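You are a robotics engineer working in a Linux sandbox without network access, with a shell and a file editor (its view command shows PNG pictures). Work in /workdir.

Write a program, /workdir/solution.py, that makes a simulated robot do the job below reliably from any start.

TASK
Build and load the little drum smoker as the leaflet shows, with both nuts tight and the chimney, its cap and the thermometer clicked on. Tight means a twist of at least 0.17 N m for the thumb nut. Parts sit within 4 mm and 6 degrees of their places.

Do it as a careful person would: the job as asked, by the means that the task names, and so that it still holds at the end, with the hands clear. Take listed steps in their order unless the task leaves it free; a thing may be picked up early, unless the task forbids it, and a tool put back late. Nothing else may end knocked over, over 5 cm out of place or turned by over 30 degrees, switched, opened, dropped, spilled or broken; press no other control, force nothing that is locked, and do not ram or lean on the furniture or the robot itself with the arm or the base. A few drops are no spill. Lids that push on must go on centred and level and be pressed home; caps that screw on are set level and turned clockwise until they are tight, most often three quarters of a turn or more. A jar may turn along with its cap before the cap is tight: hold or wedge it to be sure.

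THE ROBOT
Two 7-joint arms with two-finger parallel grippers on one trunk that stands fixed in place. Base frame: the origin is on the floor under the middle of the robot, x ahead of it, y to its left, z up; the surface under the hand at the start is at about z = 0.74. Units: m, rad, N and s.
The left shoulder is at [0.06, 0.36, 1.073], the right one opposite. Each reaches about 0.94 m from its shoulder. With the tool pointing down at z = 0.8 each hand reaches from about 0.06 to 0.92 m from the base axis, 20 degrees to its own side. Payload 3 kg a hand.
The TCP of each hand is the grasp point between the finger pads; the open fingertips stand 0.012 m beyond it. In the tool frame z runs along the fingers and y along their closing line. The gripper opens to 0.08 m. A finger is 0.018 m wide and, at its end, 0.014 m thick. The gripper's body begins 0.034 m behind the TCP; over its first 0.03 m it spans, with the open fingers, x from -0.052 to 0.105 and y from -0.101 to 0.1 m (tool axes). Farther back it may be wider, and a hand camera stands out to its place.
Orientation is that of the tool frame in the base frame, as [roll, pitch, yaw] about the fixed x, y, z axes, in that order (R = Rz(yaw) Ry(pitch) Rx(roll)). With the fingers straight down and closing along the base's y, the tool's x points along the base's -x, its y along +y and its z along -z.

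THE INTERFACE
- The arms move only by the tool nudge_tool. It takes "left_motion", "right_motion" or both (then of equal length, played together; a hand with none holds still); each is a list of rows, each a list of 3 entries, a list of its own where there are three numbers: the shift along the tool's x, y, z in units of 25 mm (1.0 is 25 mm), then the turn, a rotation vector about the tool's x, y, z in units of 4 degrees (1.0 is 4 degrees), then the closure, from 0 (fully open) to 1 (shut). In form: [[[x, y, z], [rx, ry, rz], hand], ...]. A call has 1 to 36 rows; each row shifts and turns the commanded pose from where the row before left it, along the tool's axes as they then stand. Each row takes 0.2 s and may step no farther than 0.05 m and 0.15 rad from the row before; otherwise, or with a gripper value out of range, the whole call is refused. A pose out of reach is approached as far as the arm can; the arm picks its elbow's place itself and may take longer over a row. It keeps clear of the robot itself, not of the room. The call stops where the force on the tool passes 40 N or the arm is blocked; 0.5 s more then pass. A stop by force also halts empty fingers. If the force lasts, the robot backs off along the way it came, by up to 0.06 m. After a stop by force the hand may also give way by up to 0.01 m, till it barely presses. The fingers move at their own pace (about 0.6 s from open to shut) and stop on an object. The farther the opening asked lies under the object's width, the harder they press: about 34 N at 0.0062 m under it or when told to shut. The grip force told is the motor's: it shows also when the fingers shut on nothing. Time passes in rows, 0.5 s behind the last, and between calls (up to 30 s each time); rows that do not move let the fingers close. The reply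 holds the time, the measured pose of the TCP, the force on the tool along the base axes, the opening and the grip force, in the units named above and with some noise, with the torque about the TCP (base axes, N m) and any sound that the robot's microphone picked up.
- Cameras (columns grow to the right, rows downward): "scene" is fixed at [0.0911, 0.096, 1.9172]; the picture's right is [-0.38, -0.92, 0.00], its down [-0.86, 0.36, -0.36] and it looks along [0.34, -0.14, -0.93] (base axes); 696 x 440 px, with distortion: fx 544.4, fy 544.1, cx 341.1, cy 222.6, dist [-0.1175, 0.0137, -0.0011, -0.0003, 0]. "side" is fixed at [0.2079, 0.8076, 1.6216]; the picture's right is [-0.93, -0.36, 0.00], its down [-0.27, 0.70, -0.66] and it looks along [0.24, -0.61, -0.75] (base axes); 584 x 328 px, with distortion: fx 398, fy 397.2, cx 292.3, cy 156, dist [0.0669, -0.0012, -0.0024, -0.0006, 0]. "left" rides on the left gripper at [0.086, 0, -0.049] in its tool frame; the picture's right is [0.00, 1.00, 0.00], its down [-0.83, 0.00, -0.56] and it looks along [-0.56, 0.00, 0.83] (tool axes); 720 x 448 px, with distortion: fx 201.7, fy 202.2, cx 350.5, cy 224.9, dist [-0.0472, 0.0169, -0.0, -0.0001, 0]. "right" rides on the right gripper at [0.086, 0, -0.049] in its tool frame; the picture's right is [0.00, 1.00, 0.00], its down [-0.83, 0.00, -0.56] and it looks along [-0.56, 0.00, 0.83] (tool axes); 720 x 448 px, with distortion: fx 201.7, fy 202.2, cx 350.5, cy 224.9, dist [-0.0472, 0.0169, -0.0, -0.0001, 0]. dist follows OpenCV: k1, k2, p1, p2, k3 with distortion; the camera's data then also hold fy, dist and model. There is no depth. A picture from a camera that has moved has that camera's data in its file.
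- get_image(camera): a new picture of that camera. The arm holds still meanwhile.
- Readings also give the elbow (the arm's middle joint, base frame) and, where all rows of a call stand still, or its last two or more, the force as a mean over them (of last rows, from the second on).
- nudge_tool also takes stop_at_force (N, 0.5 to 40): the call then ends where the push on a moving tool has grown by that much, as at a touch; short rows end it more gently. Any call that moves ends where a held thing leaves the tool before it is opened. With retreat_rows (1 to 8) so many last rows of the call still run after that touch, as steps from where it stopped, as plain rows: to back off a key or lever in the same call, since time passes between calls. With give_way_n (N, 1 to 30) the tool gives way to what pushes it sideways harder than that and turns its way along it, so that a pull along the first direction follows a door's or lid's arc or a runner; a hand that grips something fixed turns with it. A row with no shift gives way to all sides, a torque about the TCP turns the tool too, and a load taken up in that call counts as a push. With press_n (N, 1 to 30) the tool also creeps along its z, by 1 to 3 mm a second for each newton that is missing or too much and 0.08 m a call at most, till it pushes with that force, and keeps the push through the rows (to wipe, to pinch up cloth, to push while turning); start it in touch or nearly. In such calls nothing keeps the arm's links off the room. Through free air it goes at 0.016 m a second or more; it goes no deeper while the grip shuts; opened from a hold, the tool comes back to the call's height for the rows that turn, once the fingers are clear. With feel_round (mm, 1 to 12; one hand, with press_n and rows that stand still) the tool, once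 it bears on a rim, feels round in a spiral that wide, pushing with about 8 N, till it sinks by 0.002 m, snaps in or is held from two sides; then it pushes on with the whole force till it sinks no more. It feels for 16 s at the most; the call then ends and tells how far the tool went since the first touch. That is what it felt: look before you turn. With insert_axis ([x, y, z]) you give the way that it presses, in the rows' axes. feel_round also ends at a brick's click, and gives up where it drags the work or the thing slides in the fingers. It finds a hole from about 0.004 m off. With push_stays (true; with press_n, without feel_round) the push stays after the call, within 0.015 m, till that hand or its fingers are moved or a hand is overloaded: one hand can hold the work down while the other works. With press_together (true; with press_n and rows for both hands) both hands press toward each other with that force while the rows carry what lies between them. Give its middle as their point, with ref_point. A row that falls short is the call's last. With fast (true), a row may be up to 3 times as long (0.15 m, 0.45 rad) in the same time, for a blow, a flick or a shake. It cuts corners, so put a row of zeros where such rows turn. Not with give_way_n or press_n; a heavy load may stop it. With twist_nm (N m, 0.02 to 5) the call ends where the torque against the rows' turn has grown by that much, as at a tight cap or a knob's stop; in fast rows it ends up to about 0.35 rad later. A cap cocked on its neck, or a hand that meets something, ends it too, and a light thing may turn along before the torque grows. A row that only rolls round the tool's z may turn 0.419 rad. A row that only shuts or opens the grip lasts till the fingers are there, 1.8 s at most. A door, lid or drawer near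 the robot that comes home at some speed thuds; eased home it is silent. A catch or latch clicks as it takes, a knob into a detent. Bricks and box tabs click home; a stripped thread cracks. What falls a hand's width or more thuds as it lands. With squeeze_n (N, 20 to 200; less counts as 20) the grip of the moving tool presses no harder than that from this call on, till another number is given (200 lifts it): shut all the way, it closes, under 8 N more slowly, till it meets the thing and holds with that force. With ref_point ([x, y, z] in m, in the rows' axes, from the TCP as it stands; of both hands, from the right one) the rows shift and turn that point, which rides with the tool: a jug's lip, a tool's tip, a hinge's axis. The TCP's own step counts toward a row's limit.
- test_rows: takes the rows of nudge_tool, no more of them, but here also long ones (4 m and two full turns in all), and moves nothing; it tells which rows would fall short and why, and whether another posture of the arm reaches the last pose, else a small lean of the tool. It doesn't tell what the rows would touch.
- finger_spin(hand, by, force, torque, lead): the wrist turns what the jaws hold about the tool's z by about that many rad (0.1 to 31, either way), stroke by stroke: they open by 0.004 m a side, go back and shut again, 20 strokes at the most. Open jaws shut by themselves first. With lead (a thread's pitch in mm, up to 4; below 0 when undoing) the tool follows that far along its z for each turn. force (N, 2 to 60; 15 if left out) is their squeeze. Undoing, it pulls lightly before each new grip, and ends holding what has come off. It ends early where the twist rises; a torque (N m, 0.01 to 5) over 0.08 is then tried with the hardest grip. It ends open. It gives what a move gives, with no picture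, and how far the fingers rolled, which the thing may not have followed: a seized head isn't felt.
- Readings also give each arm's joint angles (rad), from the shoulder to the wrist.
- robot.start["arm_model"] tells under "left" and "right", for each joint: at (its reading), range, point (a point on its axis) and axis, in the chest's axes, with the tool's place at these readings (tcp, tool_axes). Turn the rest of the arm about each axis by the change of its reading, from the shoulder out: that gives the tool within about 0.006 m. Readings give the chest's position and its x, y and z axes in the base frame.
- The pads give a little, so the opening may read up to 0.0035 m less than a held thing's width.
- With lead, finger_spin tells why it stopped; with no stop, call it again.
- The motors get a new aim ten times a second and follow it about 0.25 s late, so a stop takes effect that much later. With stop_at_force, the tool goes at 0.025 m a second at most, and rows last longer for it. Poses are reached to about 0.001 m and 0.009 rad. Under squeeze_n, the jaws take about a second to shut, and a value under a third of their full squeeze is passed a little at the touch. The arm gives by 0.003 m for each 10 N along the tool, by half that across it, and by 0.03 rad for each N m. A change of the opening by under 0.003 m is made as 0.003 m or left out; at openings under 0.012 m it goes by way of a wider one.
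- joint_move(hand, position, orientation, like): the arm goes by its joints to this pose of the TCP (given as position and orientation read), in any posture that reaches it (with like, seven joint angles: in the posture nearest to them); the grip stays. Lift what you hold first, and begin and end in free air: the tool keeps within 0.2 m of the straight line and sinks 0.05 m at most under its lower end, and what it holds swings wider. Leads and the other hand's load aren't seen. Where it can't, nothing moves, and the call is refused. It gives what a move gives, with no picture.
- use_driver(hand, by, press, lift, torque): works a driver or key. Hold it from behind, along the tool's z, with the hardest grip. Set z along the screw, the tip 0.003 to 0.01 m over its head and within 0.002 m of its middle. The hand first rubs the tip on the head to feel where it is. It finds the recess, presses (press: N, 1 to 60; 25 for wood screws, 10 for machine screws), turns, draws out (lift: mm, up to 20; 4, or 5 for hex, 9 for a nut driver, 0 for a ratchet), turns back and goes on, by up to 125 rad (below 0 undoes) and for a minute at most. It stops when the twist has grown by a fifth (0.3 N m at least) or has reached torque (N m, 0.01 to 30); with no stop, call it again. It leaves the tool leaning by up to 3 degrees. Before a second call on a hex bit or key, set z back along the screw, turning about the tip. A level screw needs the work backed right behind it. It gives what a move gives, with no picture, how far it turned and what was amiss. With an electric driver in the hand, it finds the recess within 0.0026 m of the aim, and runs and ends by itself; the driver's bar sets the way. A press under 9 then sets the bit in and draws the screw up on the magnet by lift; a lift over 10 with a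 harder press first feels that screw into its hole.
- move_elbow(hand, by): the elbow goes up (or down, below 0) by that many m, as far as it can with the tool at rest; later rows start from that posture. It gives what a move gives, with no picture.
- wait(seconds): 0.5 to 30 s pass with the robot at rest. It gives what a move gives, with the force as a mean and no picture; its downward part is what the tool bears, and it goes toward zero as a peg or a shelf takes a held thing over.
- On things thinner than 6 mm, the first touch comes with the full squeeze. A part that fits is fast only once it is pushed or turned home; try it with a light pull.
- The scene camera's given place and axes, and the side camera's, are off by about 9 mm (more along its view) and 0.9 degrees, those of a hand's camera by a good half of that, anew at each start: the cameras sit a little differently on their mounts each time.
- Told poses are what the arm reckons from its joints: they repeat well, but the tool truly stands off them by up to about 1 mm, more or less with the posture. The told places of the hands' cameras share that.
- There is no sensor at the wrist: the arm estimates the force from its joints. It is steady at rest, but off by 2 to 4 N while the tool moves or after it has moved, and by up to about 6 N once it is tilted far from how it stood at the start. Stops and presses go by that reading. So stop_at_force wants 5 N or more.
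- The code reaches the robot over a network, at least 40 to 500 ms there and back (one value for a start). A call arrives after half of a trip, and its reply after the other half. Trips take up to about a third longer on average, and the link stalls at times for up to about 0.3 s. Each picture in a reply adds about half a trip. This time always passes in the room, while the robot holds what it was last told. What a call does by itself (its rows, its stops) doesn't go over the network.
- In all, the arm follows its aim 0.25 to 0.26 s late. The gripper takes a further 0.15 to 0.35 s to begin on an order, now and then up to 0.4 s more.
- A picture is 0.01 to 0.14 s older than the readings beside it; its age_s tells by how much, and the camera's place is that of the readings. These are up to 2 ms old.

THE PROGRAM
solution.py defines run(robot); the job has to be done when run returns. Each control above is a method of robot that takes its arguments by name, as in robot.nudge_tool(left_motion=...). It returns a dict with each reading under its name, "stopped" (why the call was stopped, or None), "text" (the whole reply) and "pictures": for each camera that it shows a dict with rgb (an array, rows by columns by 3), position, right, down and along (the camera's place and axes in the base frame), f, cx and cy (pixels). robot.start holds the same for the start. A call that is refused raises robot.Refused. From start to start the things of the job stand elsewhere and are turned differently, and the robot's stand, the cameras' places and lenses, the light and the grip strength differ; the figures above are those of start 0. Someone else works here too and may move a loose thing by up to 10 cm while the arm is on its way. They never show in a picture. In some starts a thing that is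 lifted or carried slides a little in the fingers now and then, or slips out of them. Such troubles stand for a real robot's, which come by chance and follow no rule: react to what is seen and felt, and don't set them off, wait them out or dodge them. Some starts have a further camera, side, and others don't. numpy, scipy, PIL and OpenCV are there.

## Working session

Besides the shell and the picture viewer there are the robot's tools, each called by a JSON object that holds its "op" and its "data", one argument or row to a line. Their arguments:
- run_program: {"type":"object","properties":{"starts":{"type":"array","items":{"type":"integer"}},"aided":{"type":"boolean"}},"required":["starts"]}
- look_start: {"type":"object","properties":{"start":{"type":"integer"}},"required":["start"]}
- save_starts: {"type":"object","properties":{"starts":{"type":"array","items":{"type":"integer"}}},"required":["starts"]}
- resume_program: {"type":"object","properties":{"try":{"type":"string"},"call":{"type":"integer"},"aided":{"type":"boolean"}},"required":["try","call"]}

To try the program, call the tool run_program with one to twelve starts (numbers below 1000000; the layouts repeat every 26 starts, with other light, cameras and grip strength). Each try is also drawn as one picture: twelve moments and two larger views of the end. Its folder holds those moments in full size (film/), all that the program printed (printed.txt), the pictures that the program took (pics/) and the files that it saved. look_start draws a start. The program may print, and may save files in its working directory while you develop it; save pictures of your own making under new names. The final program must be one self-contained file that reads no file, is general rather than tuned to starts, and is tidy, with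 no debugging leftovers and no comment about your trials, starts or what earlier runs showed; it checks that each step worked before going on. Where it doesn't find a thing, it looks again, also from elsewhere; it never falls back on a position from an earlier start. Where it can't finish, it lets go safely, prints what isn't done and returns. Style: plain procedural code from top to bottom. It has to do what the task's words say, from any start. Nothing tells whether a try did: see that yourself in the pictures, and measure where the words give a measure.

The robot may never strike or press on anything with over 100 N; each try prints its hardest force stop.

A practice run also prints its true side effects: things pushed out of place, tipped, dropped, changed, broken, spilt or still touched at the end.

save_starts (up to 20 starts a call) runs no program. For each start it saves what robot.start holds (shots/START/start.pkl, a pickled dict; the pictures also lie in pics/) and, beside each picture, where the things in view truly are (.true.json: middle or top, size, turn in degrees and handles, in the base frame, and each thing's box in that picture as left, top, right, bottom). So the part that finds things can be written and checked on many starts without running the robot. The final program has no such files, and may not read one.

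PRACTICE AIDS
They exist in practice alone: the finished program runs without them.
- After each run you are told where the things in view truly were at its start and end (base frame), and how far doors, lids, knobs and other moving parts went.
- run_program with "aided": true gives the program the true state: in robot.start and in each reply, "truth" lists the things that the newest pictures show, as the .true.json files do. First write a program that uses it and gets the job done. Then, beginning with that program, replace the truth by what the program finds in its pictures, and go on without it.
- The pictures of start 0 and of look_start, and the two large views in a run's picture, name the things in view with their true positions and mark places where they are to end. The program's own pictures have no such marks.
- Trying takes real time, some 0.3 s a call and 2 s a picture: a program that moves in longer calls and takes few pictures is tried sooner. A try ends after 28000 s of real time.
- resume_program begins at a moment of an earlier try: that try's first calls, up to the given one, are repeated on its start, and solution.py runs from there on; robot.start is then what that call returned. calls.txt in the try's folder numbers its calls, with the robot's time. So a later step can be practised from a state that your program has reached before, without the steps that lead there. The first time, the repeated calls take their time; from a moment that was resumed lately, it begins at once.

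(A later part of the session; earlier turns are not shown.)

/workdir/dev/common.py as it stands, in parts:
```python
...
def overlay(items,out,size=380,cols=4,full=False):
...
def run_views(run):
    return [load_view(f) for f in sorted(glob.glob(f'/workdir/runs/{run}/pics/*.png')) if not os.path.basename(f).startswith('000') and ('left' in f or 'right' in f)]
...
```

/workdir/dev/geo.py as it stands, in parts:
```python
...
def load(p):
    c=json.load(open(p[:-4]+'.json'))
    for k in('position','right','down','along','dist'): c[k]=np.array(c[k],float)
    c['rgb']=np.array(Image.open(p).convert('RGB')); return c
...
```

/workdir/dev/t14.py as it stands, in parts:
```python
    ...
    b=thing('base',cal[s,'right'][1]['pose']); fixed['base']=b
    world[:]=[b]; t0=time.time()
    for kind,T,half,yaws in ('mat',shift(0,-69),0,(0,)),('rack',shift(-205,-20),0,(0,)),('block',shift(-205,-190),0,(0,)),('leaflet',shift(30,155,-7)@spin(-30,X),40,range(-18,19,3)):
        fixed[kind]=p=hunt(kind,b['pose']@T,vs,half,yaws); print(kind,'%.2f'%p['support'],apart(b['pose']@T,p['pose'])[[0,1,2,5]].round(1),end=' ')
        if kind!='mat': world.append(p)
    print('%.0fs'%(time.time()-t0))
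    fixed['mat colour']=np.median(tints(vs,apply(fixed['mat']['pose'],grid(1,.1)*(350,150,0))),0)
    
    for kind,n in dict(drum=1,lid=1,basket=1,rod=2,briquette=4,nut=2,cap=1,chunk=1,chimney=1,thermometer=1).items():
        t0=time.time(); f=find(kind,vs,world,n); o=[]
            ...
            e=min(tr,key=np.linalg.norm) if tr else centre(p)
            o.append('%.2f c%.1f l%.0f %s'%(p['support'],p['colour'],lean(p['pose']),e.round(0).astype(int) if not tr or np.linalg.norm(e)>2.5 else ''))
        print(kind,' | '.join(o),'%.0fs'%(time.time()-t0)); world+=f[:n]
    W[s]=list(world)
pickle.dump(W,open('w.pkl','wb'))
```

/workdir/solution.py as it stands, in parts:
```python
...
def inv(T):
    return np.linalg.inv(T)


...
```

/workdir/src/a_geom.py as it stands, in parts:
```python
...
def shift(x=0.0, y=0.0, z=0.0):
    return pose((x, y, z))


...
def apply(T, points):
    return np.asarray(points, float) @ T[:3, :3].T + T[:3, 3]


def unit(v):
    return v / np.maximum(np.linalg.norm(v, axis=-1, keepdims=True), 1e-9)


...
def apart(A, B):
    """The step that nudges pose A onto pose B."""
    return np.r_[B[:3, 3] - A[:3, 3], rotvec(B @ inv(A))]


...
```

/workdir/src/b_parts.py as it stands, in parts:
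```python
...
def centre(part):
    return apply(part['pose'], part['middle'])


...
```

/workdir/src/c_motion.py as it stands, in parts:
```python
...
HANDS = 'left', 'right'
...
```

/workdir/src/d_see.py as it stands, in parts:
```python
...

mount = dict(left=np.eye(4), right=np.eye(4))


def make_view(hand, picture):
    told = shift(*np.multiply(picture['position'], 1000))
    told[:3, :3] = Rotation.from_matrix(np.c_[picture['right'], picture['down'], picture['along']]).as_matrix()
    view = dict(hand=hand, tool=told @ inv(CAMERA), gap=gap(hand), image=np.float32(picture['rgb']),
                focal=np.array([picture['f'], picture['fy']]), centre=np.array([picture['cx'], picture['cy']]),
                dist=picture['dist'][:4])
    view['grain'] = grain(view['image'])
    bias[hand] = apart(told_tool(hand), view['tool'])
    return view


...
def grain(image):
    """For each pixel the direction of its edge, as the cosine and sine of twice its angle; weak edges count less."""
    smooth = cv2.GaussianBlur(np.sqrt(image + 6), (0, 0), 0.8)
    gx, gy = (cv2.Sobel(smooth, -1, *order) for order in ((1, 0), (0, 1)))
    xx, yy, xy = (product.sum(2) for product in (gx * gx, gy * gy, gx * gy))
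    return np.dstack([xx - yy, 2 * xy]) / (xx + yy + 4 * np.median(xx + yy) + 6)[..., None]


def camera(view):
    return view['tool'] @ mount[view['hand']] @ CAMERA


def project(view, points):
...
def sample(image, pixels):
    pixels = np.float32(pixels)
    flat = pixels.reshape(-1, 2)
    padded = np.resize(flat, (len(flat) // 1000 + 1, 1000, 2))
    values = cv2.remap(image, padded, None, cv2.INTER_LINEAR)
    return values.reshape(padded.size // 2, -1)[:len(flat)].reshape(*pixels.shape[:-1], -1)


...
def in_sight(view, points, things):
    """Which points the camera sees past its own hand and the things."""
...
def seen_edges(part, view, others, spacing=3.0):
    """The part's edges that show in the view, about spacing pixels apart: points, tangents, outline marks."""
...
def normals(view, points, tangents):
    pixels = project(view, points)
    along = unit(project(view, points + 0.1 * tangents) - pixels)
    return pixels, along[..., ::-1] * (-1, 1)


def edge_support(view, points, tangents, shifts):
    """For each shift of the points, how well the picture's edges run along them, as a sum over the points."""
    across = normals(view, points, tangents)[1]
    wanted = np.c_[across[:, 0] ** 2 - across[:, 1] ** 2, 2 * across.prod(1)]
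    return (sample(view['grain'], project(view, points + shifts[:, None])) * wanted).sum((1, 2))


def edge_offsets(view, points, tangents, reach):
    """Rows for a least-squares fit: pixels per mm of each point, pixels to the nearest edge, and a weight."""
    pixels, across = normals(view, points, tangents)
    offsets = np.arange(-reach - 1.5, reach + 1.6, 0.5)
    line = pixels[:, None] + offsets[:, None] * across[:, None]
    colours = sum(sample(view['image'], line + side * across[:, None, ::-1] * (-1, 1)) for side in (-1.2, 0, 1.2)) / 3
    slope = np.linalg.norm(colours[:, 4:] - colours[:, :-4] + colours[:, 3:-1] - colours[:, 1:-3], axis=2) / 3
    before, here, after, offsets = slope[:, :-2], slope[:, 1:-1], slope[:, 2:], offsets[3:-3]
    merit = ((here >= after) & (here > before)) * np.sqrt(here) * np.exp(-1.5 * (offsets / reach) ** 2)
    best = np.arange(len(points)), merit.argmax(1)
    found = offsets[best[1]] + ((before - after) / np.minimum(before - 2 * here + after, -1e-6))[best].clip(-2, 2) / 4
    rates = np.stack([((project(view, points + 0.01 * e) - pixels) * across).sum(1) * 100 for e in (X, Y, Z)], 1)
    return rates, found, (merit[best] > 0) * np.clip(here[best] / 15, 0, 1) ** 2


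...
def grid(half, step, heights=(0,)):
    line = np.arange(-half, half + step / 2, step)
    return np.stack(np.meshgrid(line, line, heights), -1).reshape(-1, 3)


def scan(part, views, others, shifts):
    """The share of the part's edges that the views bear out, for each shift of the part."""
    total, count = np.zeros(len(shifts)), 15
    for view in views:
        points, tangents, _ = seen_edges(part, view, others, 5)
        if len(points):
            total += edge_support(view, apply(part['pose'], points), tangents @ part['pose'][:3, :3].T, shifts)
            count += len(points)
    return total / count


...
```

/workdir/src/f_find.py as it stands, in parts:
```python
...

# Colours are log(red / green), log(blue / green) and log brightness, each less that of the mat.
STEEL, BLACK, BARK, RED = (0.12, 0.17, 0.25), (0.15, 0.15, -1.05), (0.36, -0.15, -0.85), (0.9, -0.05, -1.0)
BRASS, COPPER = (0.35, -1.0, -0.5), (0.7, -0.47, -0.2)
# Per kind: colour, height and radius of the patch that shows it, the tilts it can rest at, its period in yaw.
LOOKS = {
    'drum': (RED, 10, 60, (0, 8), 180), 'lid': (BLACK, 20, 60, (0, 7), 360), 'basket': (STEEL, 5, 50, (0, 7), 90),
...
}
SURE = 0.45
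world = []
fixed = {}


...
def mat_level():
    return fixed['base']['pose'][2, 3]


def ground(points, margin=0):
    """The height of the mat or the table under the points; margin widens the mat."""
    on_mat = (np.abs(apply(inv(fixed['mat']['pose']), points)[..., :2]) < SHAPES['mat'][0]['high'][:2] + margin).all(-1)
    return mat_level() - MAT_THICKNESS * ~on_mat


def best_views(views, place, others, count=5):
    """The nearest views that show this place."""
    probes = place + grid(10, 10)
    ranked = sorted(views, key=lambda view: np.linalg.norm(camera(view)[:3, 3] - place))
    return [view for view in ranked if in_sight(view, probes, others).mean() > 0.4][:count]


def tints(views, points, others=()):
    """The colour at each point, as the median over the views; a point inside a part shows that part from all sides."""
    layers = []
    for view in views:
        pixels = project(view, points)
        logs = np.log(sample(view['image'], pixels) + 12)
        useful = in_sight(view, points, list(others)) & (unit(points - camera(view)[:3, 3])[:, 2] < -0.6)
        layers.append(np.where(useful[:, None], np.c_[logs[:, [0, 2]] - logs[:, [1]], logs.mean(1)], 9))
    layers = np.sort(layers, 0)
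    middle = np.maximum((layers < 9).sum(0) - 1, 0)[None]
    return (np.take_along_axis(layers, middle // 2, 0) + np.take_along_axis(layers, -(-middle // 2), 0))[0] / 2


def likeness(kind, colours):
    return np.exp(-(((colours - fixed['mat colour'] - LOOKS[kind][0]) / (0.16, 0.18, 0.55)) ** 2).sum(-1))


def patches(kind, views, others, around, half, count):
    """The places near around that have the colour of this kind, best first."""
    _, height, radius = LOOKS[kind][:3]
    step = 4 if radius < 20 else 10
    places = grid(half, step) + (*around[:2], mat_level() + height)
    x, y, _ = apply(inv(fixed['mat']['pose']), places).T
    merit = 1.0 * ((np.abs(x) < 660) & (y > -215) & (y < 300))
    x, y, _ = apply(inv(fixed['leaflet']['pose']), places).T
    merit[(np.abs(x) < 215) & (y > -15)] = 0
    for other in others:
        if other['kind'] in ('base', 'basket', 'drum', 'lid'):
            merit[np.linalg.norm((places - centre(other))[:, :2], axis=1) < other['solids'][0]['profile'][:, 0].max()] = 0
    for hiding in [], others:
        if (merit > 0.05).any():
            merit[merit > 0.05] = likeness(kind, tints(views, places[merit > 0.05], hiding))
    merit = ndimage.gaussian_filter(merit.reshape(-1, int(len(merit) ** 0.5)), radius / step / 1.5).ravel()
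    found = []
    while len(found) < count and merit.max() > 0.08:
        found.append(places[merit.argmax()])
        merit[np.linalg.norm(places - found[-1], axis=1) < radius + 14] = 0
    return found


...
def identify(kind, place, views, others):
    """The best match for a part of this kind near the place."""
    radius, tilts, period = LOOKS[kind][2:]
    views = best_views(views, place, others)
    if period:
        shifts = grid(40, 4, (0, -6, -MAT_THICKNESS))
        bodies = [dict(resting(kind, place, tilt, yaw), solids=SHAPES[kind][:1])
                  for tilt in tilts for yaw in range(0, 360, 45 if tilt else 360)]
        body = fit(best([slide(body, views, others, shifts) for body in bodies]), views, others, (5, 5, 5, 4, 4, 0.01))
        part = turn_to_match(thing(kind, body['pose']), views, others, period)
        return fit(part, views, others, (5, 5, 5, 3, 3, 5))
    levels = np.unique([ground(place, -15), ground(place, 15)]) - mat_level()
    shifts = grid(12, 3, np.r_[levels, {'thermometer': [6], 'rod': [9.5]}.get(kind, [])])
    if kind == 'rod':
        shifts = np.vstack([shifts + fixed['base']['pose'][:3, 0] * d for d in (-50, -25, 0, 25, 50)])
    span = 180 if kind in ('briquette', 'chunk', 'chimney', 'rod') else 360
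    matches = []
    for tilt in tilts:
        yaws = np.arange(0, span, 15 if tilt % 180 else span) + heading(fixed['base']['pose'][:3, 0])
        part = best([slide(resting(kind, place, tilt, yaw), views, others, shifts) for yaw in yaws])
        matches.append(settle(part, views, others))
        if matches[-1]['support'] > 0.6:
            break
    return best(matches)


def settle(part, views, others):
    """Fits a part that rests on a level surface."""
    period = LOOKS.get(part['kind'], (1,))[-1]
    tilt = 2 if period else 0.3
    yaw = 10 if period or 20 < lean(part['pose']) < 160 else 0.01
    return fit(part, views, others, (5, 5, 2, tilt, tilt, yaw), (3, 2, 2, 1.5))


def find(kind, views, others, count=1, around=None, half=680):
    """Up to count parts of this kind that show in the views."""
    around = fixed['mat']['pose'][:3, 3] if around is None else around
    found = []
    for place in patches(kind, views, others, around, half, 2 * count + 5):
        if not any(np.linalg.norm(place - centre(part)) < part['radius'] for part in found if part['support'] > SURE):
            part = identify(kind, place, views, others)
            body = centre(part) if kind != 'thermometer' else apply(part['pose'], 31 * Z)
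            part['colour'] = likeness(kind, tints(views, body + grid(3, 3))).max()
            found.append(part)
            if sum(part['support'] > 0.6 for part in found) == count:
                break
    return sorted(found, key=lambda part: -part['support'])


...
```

View /workdir/v/a.png

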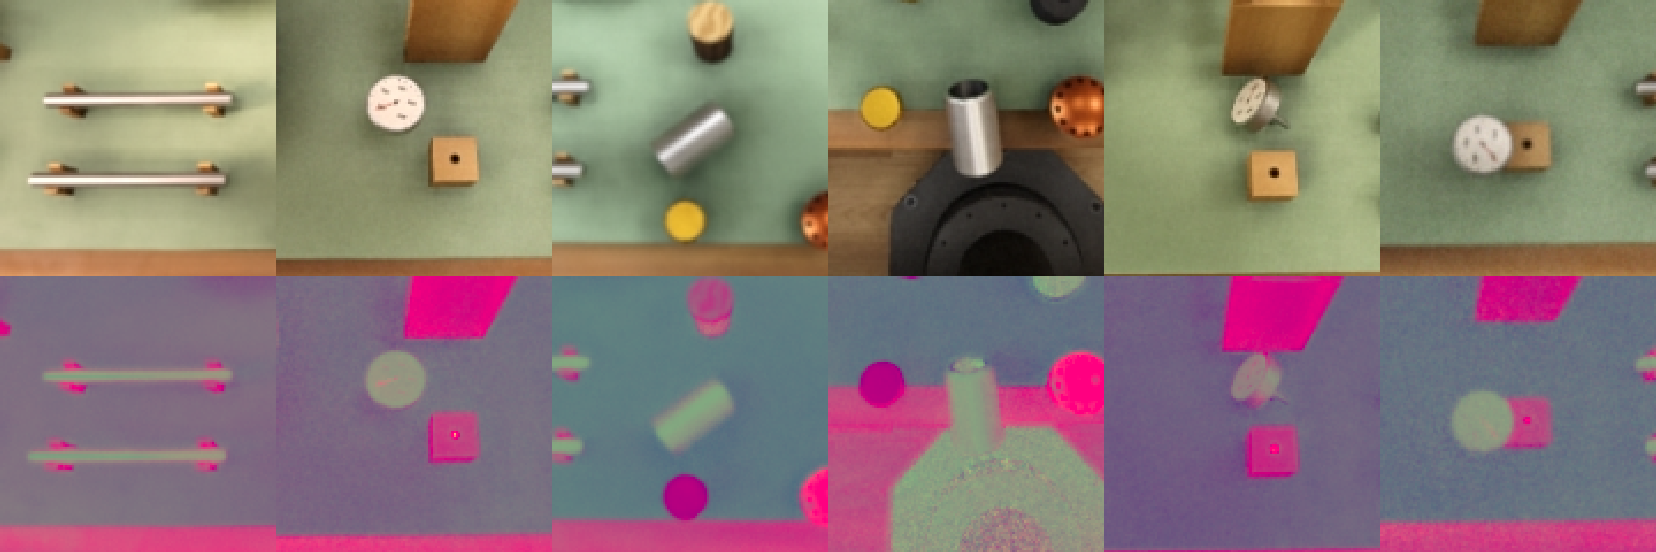

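```bash
cd /workdir; python - <<'E'
p='src/d_see.py'; s=open(p).read()
s=s.replace("""    view['grain'] = grain(view['image'])
""","""    view.update(grain=grain(view['image']), masks={})
""")
s=s.replace('''def camera(view):''','''def tint(colours):
    logs = np.log(colours + 12)
    return np.concatenate([logs[..., [0, 2]] - logs[..., [1]], logs.mean(-1, keepdims=True)], -1)


def likeness(colour, tints, slack=(0.16, 0.18, 0.55)):
    return np.exp(-(((tints - fixed['mat tint'] - colour) / slack) ** 2).sum(-1))


def mask(view, colour):
    """How like this colour each pixel is, in light or shade."""
    if colour not in view['masks']:
        tints = tint(cv2.GaussianBlur(view['image'], (0, 0), 0.7))
        view['masks'][colour] = np.float32(likeness(colour, tints, (0.13, 0.16, 1.1)))
    return view['masks'][colour]


def camera(view):''')
s=s.replace('''def edge_offsets(''','''def colour_support(view, points, tangents, shifts, middle, colour):
    """For each shift of an outline, how much more the colour shows just inside it than just outside, as a sum."""
    pixels, across = normals(view, points, tangents)
    out = 2 * across * np.sign((across * (pixels - project(view, middle))).sum(1, keepdims=True))
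    pixels = project(view, points + shifts[:, None])
    return (sample(mask(view, colour), pixels - out) - sample(mask(view, colour), pixels + out)).sum((1, 2))


def edge_offsets(''')
s=s.replace("""    slope = np.linalg""","""    colours = colours @ CONTRAST
    slope = np.linalg""")
s=s.replace("mount = dict(left=np.eye(4), right=np.eye(4))\n","CONTRAST = np.array([(0.5, 2, 0), (0.5, -2, -2), (0.5, 0, 2)])\nmount = dict(left=np.eye(4), right=np.eye(4))\nfixed = {}\n")
s=s.replace("""        points, tangents, _ = seen_edges(part, view, others, 5)
        if len(points):
            total += edge_support(view, apply(part['pose'], points), tangents @ part['pose'][:3, :3].T, shifts)
            count += len(points)
""","""        points, tangents, outline = seen_edges(part, view, others, 5)
        points, tangents = apply(part['pose'], points), tangents @ part['pose'][:3, :3].T
        count += len(points)
        if len(points):
            total += edge_support(view, points, tangents, shifts)
        if outline.any() and part['kind'] in COLOURS:
            total += 0.7 * colour_support(view, points[outline], tangents[outline], shifts, centre(part),
                                          COLOURS[part['kind']])
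""")
open(p,'w').write(s)
p='src/b_parts.py'; s=open(p).read()
s=s.replace("PALM = ","""# Colours are log(red / green), log(blue / green) and log brightness, each less that of the mat.
STEEL, BLACK = (0.12, 0.17, 0.25), (0.15, 0.15, -1.05)
COLOURS = dict(basket=STEEL, rod=STEEL, chimney=STEEL, thermometer=STEEL, briquette=BLACK, lid=BLACK,
               drum=(0.9, -0.05, -1.0), chunk=(0.36, -0.15, -0.85), nut=(0.35, -1.0, -0.5), cap=(0.7, -0.47, -0.2))
PALM = """,1)
open(p,'w').write(s)
p='src/f_find.py'; s=open(p).read()
a=s.index("# Colours are"); b=s.index("SURE")
s=s[:a]+"""# Per kind: the height and radius of the patch that shows it, the tilts it can rest at, its period in yaw.
LOOKS = dict(drum=(10, 60, (0, 8), 180), lid=(20, 60, (0, 7), 360), basket=(5, 50, (0, 7), 90),
             briquette=(10, 10, (0, 90), 0), chunk=(10, 8, (0, 90), 0), chimney=(10, 9, (90, 0), 0),
             nut=(12, 7, (0, 90, 180), 0), cap=(8, 10, (0, 180), 0), thermometer=(28, 10, (0, 60, 90, 180), 0),
             rod=(12, 3, (90,), 0))
"""+s[b:]
s=s.replace("fixed = {}\n","")
a=s.index("def likeness"); b=s.index("def patches"); s=s[:a]+s[b:]
s=s.replace("""        pixels = project(view, points)
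        logs = np.log(sample(view['image'], pixels) + 12)
""","").replace("np.c_[logs[:, [0, 2]] - logs[:, [1]], logs.mean(1)]","tint(sample(view['image'], project(view, points)))")
s=s.replace("_, height, radius = LOOKS[kind][:3]","height, radius = LOOKS[kind][:2]").replace("likeness(kind, tints(views, places","likeness(COLOURS[kind], tints(views, places").replace("LOOKS[kind][2:]","LOOKS[kind][1:]")
s=s.replace("""            body = centre(part) if kind != 'thermometer' else apply(part['pose'], 31 * Z)
            part['colour'] = likeness(kind, tints(views, body + grid(3, 3))).max()
""","")
s=s.replace("merit[(np.abs(x) < 215) & (y > -15)] = 0","merit[(np.abs(x) < 215) & (y > -15)] = 0")
s=s.replace("> 0.6","> 0.75").replace("SURE = 0.45","SURE = 0.55")
s=s.replace("""    tilt = 2 if period else 0.3
""","""    at_edge = ground(centre(part), -20) != ground(centre(part), 20)
    tilt = 5 if at_edge else 1 if period else 0.3
""")
s=s.replace("levels = np.unique([ground(place, -15), ground(place, 15)]) - mat_level()","levels = np.arange(ground(place, -15), ground(place, 15) + 1, 4) - mat_level()")
open(p,'w').write(s)
p='dev/t14.py'; s=open(p).read()
s=s.replace("mat colour","mat tint").replace(" c%.1f l"," l").replace("p['colour'],","").replace("shift(0,-69)","shift(0,-73)")
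s=s.replace("print(kind,' | '.join(o),'%.0fs'%(time.time()-t0))","print(kind[:3],'|'.join(o),'%.0fs'%(time.time()-t0),end='; ')").replace("    W[s]=","    print(); W[s]=").replace("print(kind,'%.2f'%p['support'],apart(b['pose']@T,p['pose'])[[0,1,2,5]].round(1),end=' ')","print('%.2f'%p['support'],end=' ')")
open(p,'w').write(s)
E
cd dev; python t14.py 0 3 11 12
```

```text
== 0 0.48 0.45 0.65 0.70 1s
dru 0.77 l0  4s; lid 0.74 l1 |0.17 l8 [ 43   6 -10] 12s; bas 0.66 l0 |0.26 l6 [-11   0   0] 12s; rod 0.71 l90 |0.66 l90 [-307  196   22]|0.65 l90  6s; bri 0.96 l0 |0.93 l0 |0.90 l0 |0.84 l1  1s; nut 0.81 l0 |0.67 l1  2s; cap 0.90 l0 [484 -75 763] 1s; chu 0.84 l0  2s; chi 0.70 l90 [ 374 -202  766]|0.23 l90 [453  80 765] 4s; the 0.46 l60 [ 761 -114  751]|0.42 l60 [764 -45 751] 13s; 
== 3 0.45 0.37 0.51 0.67 1s
dru 0.71 l1  5s; lid 0.77 l1 [ 1 -1  2] 5s; bas 0.63 l2 [ 2 -1  1]|0.09 l9 [ 34 -42  -8] 10s; rod 0.74 l90 [ 5 -1 -1]|0.66 l90 [ 0 -2  3]|0.31 l90 [ 1 98  0] 5s; bri 0.96 l0 |0.95 l0 |0.82 l2 |0.74 l90 |0.31 l90 [ 18  -4 -12] 4s; nut 0.71 l0 [ 2 -2  1]|0.61 l2  2s; cap 0.74 l1 [ 429 -149  763]|0.10 l0 [878 630 750] 3s; chu 0.84 l0  2s; chi 0.45 l90 [476 -65 766]|0.30 l90 [515 208 766] 5s; the 0.38 l60 [ 825 -198  751]|0.35 l0 [ 832 -128  759] 15s; 
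== 11 0.45 0.40 0.46 0.81 2s
dru 0.78 l0  6s; lid 0.81 l0  3s; bas 0.67 l0 |0.09 l2 [25 43  8] 9s; rod 0.73 l90 |0.71 l90 |0.19 l90 [ 71 113   1] 3s; bri 0.97 l1 |0.96 l0 |0.94 l0 |0.94 l0  1s; nut 0.81 l0 [ 1 -1  3]|0.68 l1  2s; cap 0.79 l1 [318 -15 761] 1s; chu 0.52 l90 |0.28 l87 [  69 -349   -1] 4s; chi 0.36 l0 [388 382 775]|0.32 l88 [308  47 767] 5s; the 0.41 l0 [710 316 757]|0.35 l60 [742  55 750] 10s; 
== 12 0.43 0.45 0.61 0.77 1s
dru 0.74 l0  5s; lid 0.75 l1  4s; bas 0.65 l1 |0.35 l2 [-5  2 12] 10s; rod 0.91 l90 [-319  218   23]|0.44 l90 [-362  310    1]|0.44 l90 [-362  310    1] 5s; bri 0.92 l0 |0.89 l0 |0.88 l0 |0.85 l0  1s; nut 0.67 l0 |0.58 l0  2s; cap 0.79 l1 [426  81 763] 1s; chu 0.73 l0 |0.24 l90 [ 151 -325   18] 4s; chi 0.54 l89 [ 428 -143  766]|0.26 l90 [529 365 766] 4s; the 0.46 l60 [823 -45 751]|0.45 l60 [822 -47 751] 10s; 
```

```bash
cd /workdir; python - <<'E'
p='src/f_find.py'; s=open(p).read()
s=s.replace("""        useful = in_sight(view, points, list(others)) & (unit(points - camera(view)[:3, 3])[:, 2] < -0.6)
""","""        rays = unit(points - camera(view)[:3, 3])
        useful = in_sight(view, points, list(others)) & (rays[:, 2] < -0.6)
        if others:
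            useful &= in_sight(view, points + 90 * rays, [fixed['leaflet']])
""")
open(p,'w').write(s)
E
cd dev; python t14.py 0 3 11 12 | cut -c1-700; cat > t16.py <<'E'
from common import *
cal=pickle.load(open('cal.pkl','rb')); W=pickle.load(open('w.pkl','rb')); it=[]
for s in W:
    vs=run_views(f'011_start{s}')
    for h in HANDS: mount[h]=cal[s,h][0]
    for p in W[s]:
        if p['kind'] in sys.argv[2:]:
            it+=[(v,[p],'%d %s %.2f'%(s,p['kind'],p['support'])) for v in best_views(vs,centre(p),[q for q in W[s] if q is not p],int(sys.argv[1]))]
overlay(it,'../v/a.png',size=200,cols=8)
E
python t16.py 4 chimney thermometer
```

```text
== 0 0.48 0.45 0.65 0.70 1s
dru 0.77 l0  4s; lid 0.74 l1 |0.17 l8 [ 43   6 -10] 10s; bas 0.66 l0 |0.26 l6 [-11   0   0] 13s; rod 0.71 l90 |0.65 l90 |0.33 l90 [ 42 361   1] 4s; bri 0.96 l0 |0.93 l0 |0.90 l0 |0.84 l1  1s; nut 0.81 l0 |0.67 l1  2s; cap 0.90 l0 [484 -75 763] 1s; chu 0.84 l0  2s; chi 0.70 l90 [ 374 -202  766]|0.16 l90 [465 307 766] 4s; the 0.83 l0 [458 298 771] 2s; 
== 3 0.45 0.37 0.51 0.67 1s
dru 0.71 l1  5s; lid 0.77 l1 [ 1 -1  2] 3s; bas 0.63 l2 [ 2 -1  1]|0.09 l9 [ 34 -42  -8] 9s; rod 0.74 l90 [ 5 -1 -1]|0.66 l90 [ 0 -2  3]|0.31 l90 [ 1 98  0] 5s; bri 0.96 l0 |0.95 l0 |0.82 l2 |0.74 l90 |0.34 l90 [12  0  0] 3s; nut 0.71 l0 [ 2 -2  1]|0.61 l2  2s; cap 0.74 l1 [ 429 -149  763]|0.10 l0 [878 630 750] 3s; chu 0.84 l0  2s; chi 0.45 l90 [476 -65 766]|0.30 l90 [515 208 766] 4s; the 0.74 l0 [520 181 770]|0.32 l90 [467 -65 769] 12s; 
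== 11 0.45 0.40 0.46 0.81 2s
dru 0.78 l0  5s; lid 0.81 l0  4s; bas 0.67 l0 |0.09 l2 [25 43  8] 7s; rod 0.73 l90 |0.71 l90 |0.19 l90 [ 71 113   1] 4s; bri 0.97 l1 |0.96 l0 |0.94 l0 |0.94 l0  1s; nut 0.81 l0 [ 1 -1  3]|0.68 l1  2s; cap 0.79 l1 [318 -15 761] 2s; chu 0.52 l90 |0.28 l87 [  69 -349   -1] 4s; chi 0.36 l0 [388 382 775]|0.32 l88 [308  47 767] 4s; the 0.85 l0 [387 383 775]|0.28 l58 [298  59 760] 3s; 
== 12 0.43 0.45 0.61 0.77 1s
dru 0.74 l0  5s; lid 0.75 l1  4s; bas 0.65 l1 |0.35 l2 [-5  2 12] 13s; rod 0.81 l90 [-318  240   22]|0.62 l90 [ 0 -1  2]|0.44 l90 [-362  310    1] 6s; bri 0.92 l0 |0.89 l0 |0.88 l0 |0.85 l0  2s; nut 0.67 l0 |0.58 l0  2s; cap 0.79 l1 [426  81 763] 2s; chu 0.73 l0 |0.24 l90 [ 151 -325   18] 4s; chi 0.54 l89 [ 428 -143  766]|0.37 l90 [852 -75 754] 5s; the 0.43 l60 [823 -54 750]|0.43 l60 [518 360 763] 12s; 
```

View /workdir/v/a.png

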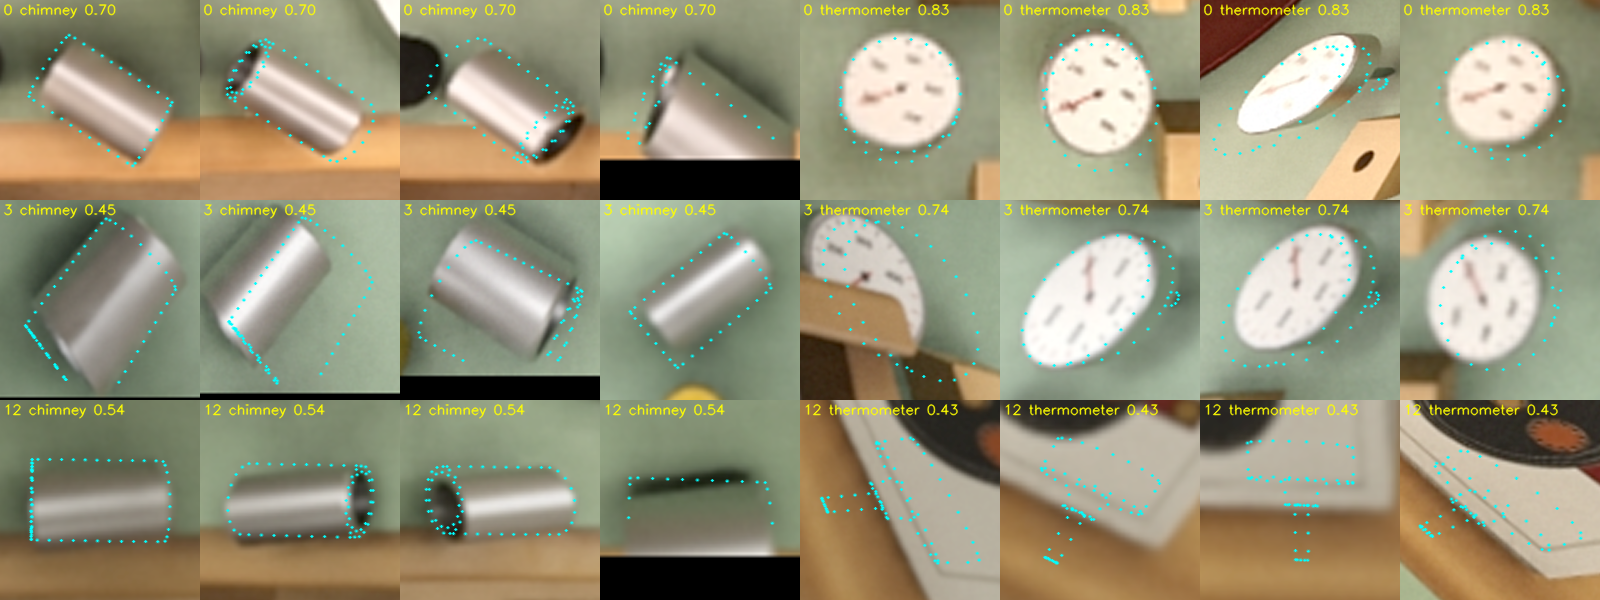

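```bash
cd /workdir; python - <<'E'
p='src/f_find.py'; s=open(p).read()
s=s.replace("""    x, y, _ = apply(inv(fixed['leaflet']['pose']), places).T
    merit[(np.abs(x) < 215) & (y > -15)] = 0
""","""    merit[behind_leaflet(places, 12)] = 0
""")
s=s.replace('''def best_views''','''def behind_leaflet(points, margin):
    x, y, _ = apply(inv(fixed['leaflet']['pose']), points).T
    return (np.abs(x) < 204 + margin) & (y > -margin)


def best_views''')
s=s.replace("""            found.append(part)
""","""            if not behind_leaflet(apply(part['pose'], part['cloud']), -3).any():
                found.append(part)
""")
s=s.replace("""    matches = []
    for tilt in tilts:
        yaws = np.arange(0, span, 15 if tilt % 180 else span)""","""    if len(levels) > 1 and span == 180 and kind != 'rod':
        tilts += (70, 110)
    matches = []
    for tilt in tilts:
        yaws = np.arange(0, span, 15 if tilt % 180 else span)""")
s=s.replace("if sum(part['support'] > 0.75 for part in found) == count:","if sum(part['support'] > 0.62 for part in found) == count:")
s=s.replace("matches[-1]['support'] > 0.75","matches[-1]['support'] > 0.62")
open(p,'w').write(s)
p='dev/common.py'; s=open(p).read()
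s=s.replace("        U=[]\n","        U=[]; mount[v['hand']]=v.get('mount',mount[v['hand']])\n")
open(p,'w').write(s)
p='dev/t16.py'; s=open(p).read()
s=s.replace("    for p in W[s]:","    for v in vs: v['mount']=mount[v['hand']]\n    for p in W[s]:")
open(p,'w').write(s)
p='dev/t14.py'; s=open(p).read()
s=s.replace("chimney=1,thermometer=1","thermometer=1,chimney=1").replace(" l%.0f %s'"," l%.0f%s'").replace("'%.0fs'%(time.time()-t0),end='; ')","end='; ')").replace("    print(); W[s]","    print('%.0fs'%(time.time()-t1)); W[s]").replace("world[:]=[b]; t0=time.time()","world[:]=[b]; t1=t0=time.time()").replace("    print('%.0fs'%(time.time()-t0))\n","")
s=s.replace("pickle.dump(W,open('w.pkl','wb'))","pickle.dump(W,open('w%d.pkl'%list(W)[0],'wb'))")
open(p,'w').write(s)
E
cd dev; sed -i "s/W=pickle.load(open('w.pkl','rb'))/W={k:v for f in('w0.pkl','w11.pkl') for k,v in pickle.load(open(f,'rb')).items()}/" t16.py; export OMP_NUM_THREADS=1 OPENBLAS_NUM_THREADS=1; python t14.py 0 2 3 5 7 9 > o1.txt & python t14.py 11 12 13 17 21 24 > o2.txt; wait; cat o1.txt o2.txt; python t16.py 2 chimney thermometer
```

```text
== 0 0.48 0.45 0.65 0.70 dru 0.77 l0; lid 0.74 l1; bas 0.66 l0; rod 0.71 l90|0.65 l90|0.33 l90[ 42 361   1]; bri 0.96 l0|0.93 l0|0.90 l0|0.84 l1; nut 0.81 l0|0.67 l1; cap 0.90 l0[484 -75 763]; chu 0.84 l0; the 0.83 l0[458 298 771]|0.32 l59[ 360 -209  760]; chi 0.70 l90[ 374 -202  766]; 31s
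== 2 0.48 0.36 0.53 0.79 dru 0.71 l0; lid 0.69 l7[0 0 3]; bas 0.65 l0; rod 0.61 l90|0.61 l90|0.54 l90[2 0 2]; bri 0.97 l0|0.93 l0|0.93 l0[0 0 2]|0.92 l0; nut 0.74 l0[ 2 -1  2]|0.71 l0; cap 0.79 l0[429 -14 762]; chu 0.80 l0[ 1 -1  2]; the 0.78 l0[425 280 773]|0.31 l60[358  -4 768]; chi 0.68 l90[349  -3 765]; 33s
== 3 0.45 0.37 0.51 0.67 dru 0.71 l1; lid 0.77 l1[ 1 -1  2]; bas 0.63 l2[ 2 -1  1]; rod 0.74 l90[ 5 -1 -1]|0.66 l90[ 0 -2  3]|0.31 l90[ 1 98  0]; bri 0.96 l0|0.95 l0|0.82 l2|0.74 l90; nut 0.71 l0[ 2 -2  1]|0.61 l2; cap 0.74 l1[ 429 -149  763]; chu 0.84 l0; the 0.74 l0[520 181 770]|0.26 l60[485 -53 770]; chi 0.45 l90[476 -65 766]|0.15 l90[477 -81 766]; 34s
== 5 0.48 0.42 0.52 0.78 dru 0.73 l0; lid 0.70 l8; bas 0.67 l1; rod 0.70 l90|0.40 l90[ -3 -46   0]|0.29 l90[-79 328  10]; bri 1.02 l0|0.99 l0|0.98 l0|0.94 l1; nut 0.78 l0[-2  1  2]|0.76 l0; cap 0.92 l0[385 -40 763]; chu 0.61 l1|0.27 l90[43  2 17]; the 0.81 l0[316 216 770]|0.38 l90[ 458 -248  776]; chi 0.71 l90[ 453 -243  767]; 35s
== 7 0.45 0.40 0.54 0.77 dru 0.68 l1; lid 0.72 l8; bas 0.65 l0; rod 0.74 l90[-1 -1  2]|0.22 l90[-116  261    1]|0.22 l90[-11  54  10]; bri 1.00 l0|0.96 l0|0.95 l0|0.88 l0; nut 0.74 l0|0.70 l2; cap 0.74 l1[319 -41 762]; chu 0.82 l0; the 1.02 l0[445  17 770]|0.34 l60[ 529 -133  770]; chi 0.68 l90[ 520 -143  767]; 33s
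== 9 0.51 0.45 0.61 0.81 dru 0.76 l0; lid 0.79 l0; bas 0.67 l0; rod 0.68 l90|0.68 l90; bri 1.02 l0|1.02 l0|0.97 l0|0.97 l0; nut 0.77 l0|0.74 l0; cap 0.89 l0[548 -64 763]; chu 0.86 l0; the 0.83 l0[514 310 771]; chi 0.18 l2[430 260 764]|0.14 l90[372 701 754]; 30s
== 11 0.45 0.40 0.46 0.81 dru 0.78 l0; lid 0.81 l0; bas 0.67 l0; rod 0.73 l90|0.71 l90|0.19 l90[ 71 113   1]; bri 0.97 l1|0.96 l0|0.94 l0|0.94 l0; nut 0.81 l0[ 1 -1  3]|0.68 l1; cap 0.79 l1[318 -15 761]; chu 0.52 l90|0.28 l87[  69 -349   -1]; the 0.81 l0[386 384 770]; chi 0.69 l68[307  51 765]|0.27 l90[300  56 753]; 36s
== 12 0.43 0.45 0.61 0.77 dru 0.74 l0; lid 0.75 l1; bas 0.65 l1; rod 0.62 l90[ 0 -1  2]|0.48 l90[-303  254    1]|0.44 l90[-362  310    1]; bri 0.92 l0|0.89 l0|0.88 l0|0.85 l0; nut 0.67 l0|0.58 l0; cap 0.79 l1[426  81 763]; chu 0.73 l0|0.21 l91[ 127 -177   18]; the 0.47 l90[ 417 -145  769]|0.43 l0[818 -58 775]; chi 0.57 l90[ 425 -143  765]|0.26 l90[529 365 766]; 46s
== 13 0.55 0.44 0.50 0.72 dru 0.74 l0; lid 0.78 l0; bas 0.65 l0; rod 0.76 l90|0.27 l90[ 23 173   0]|0.26 l90[ 53 248   1]; bri 0.96 l0|0.91 l0|0.90 l0|0.90 l0; nut 0.66 l0|0.66 l0; cap 0.89 l0[494 -93 763]; chu 0.80 l0; the 0.85 l0[426 289 770]|0.40 l91[363 -88 769]; chi 0.65 l90[378 -88 766]; 30s
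== 17 0.51 0.42 0.64 0.83 dru 0.72 l0; lid 0.66 l8; bas 0.66 l0; rod 0.74 l90|0.68 l90[1 0 3]|0.24 l90[-17 355  10]; bri 0.98 l0|0.98 l0|0.95 l0|0.93 l0; nut 0.75 l0|0.61 l1; cap 0.87 l0[396 -34 763]; chu 0.77 l1; the 0.76 l0[335 403 770]|0.26 l90[ 390 -152  776]; chi 0.67 l90[ 381 -148  766]; 33s
== 21 0.52 0.43 0.26 0.80 dru 0.78 l0; lid 0.75 l1; bas 0.63 l1; rod 0.76 l90|0.69 l90|0.35 l90[-63 122   0]; bri 0.94 l0|0.91 l0|0.89 l0|0.83 l0; nut 0.71 l0|0.69 l0; cap 0.92 l0[ 443 -113  762]; chu 0.85 l0; the 0.81 l0[332 239 771]|0.37 l90[413 -35 776]; chi 0.70 l90[402 -31 766]; 30s
== 24 0.52 0.42 0.52 0.78 dru 0.76 l8|0.40 l4[0 0 4]; lid 0.84 l0; bas 0.66 l0; rod 0.69 l90|0.20 l90[-21 367   0]|0.17 l90[-21 367   0]; bri 0.99 l0|0.98 l0|0.98 l0|0.97 l0; nut 0.74 l0|0.73 l0; cap 0.83 l0[ 561 -101  763]; chu 0.72 l0; the 0.84 l0[523 239 770]|0.30 l60[ 522 -258  770]; chi 0.71 l90[ 532 -256  766]; 34s
```

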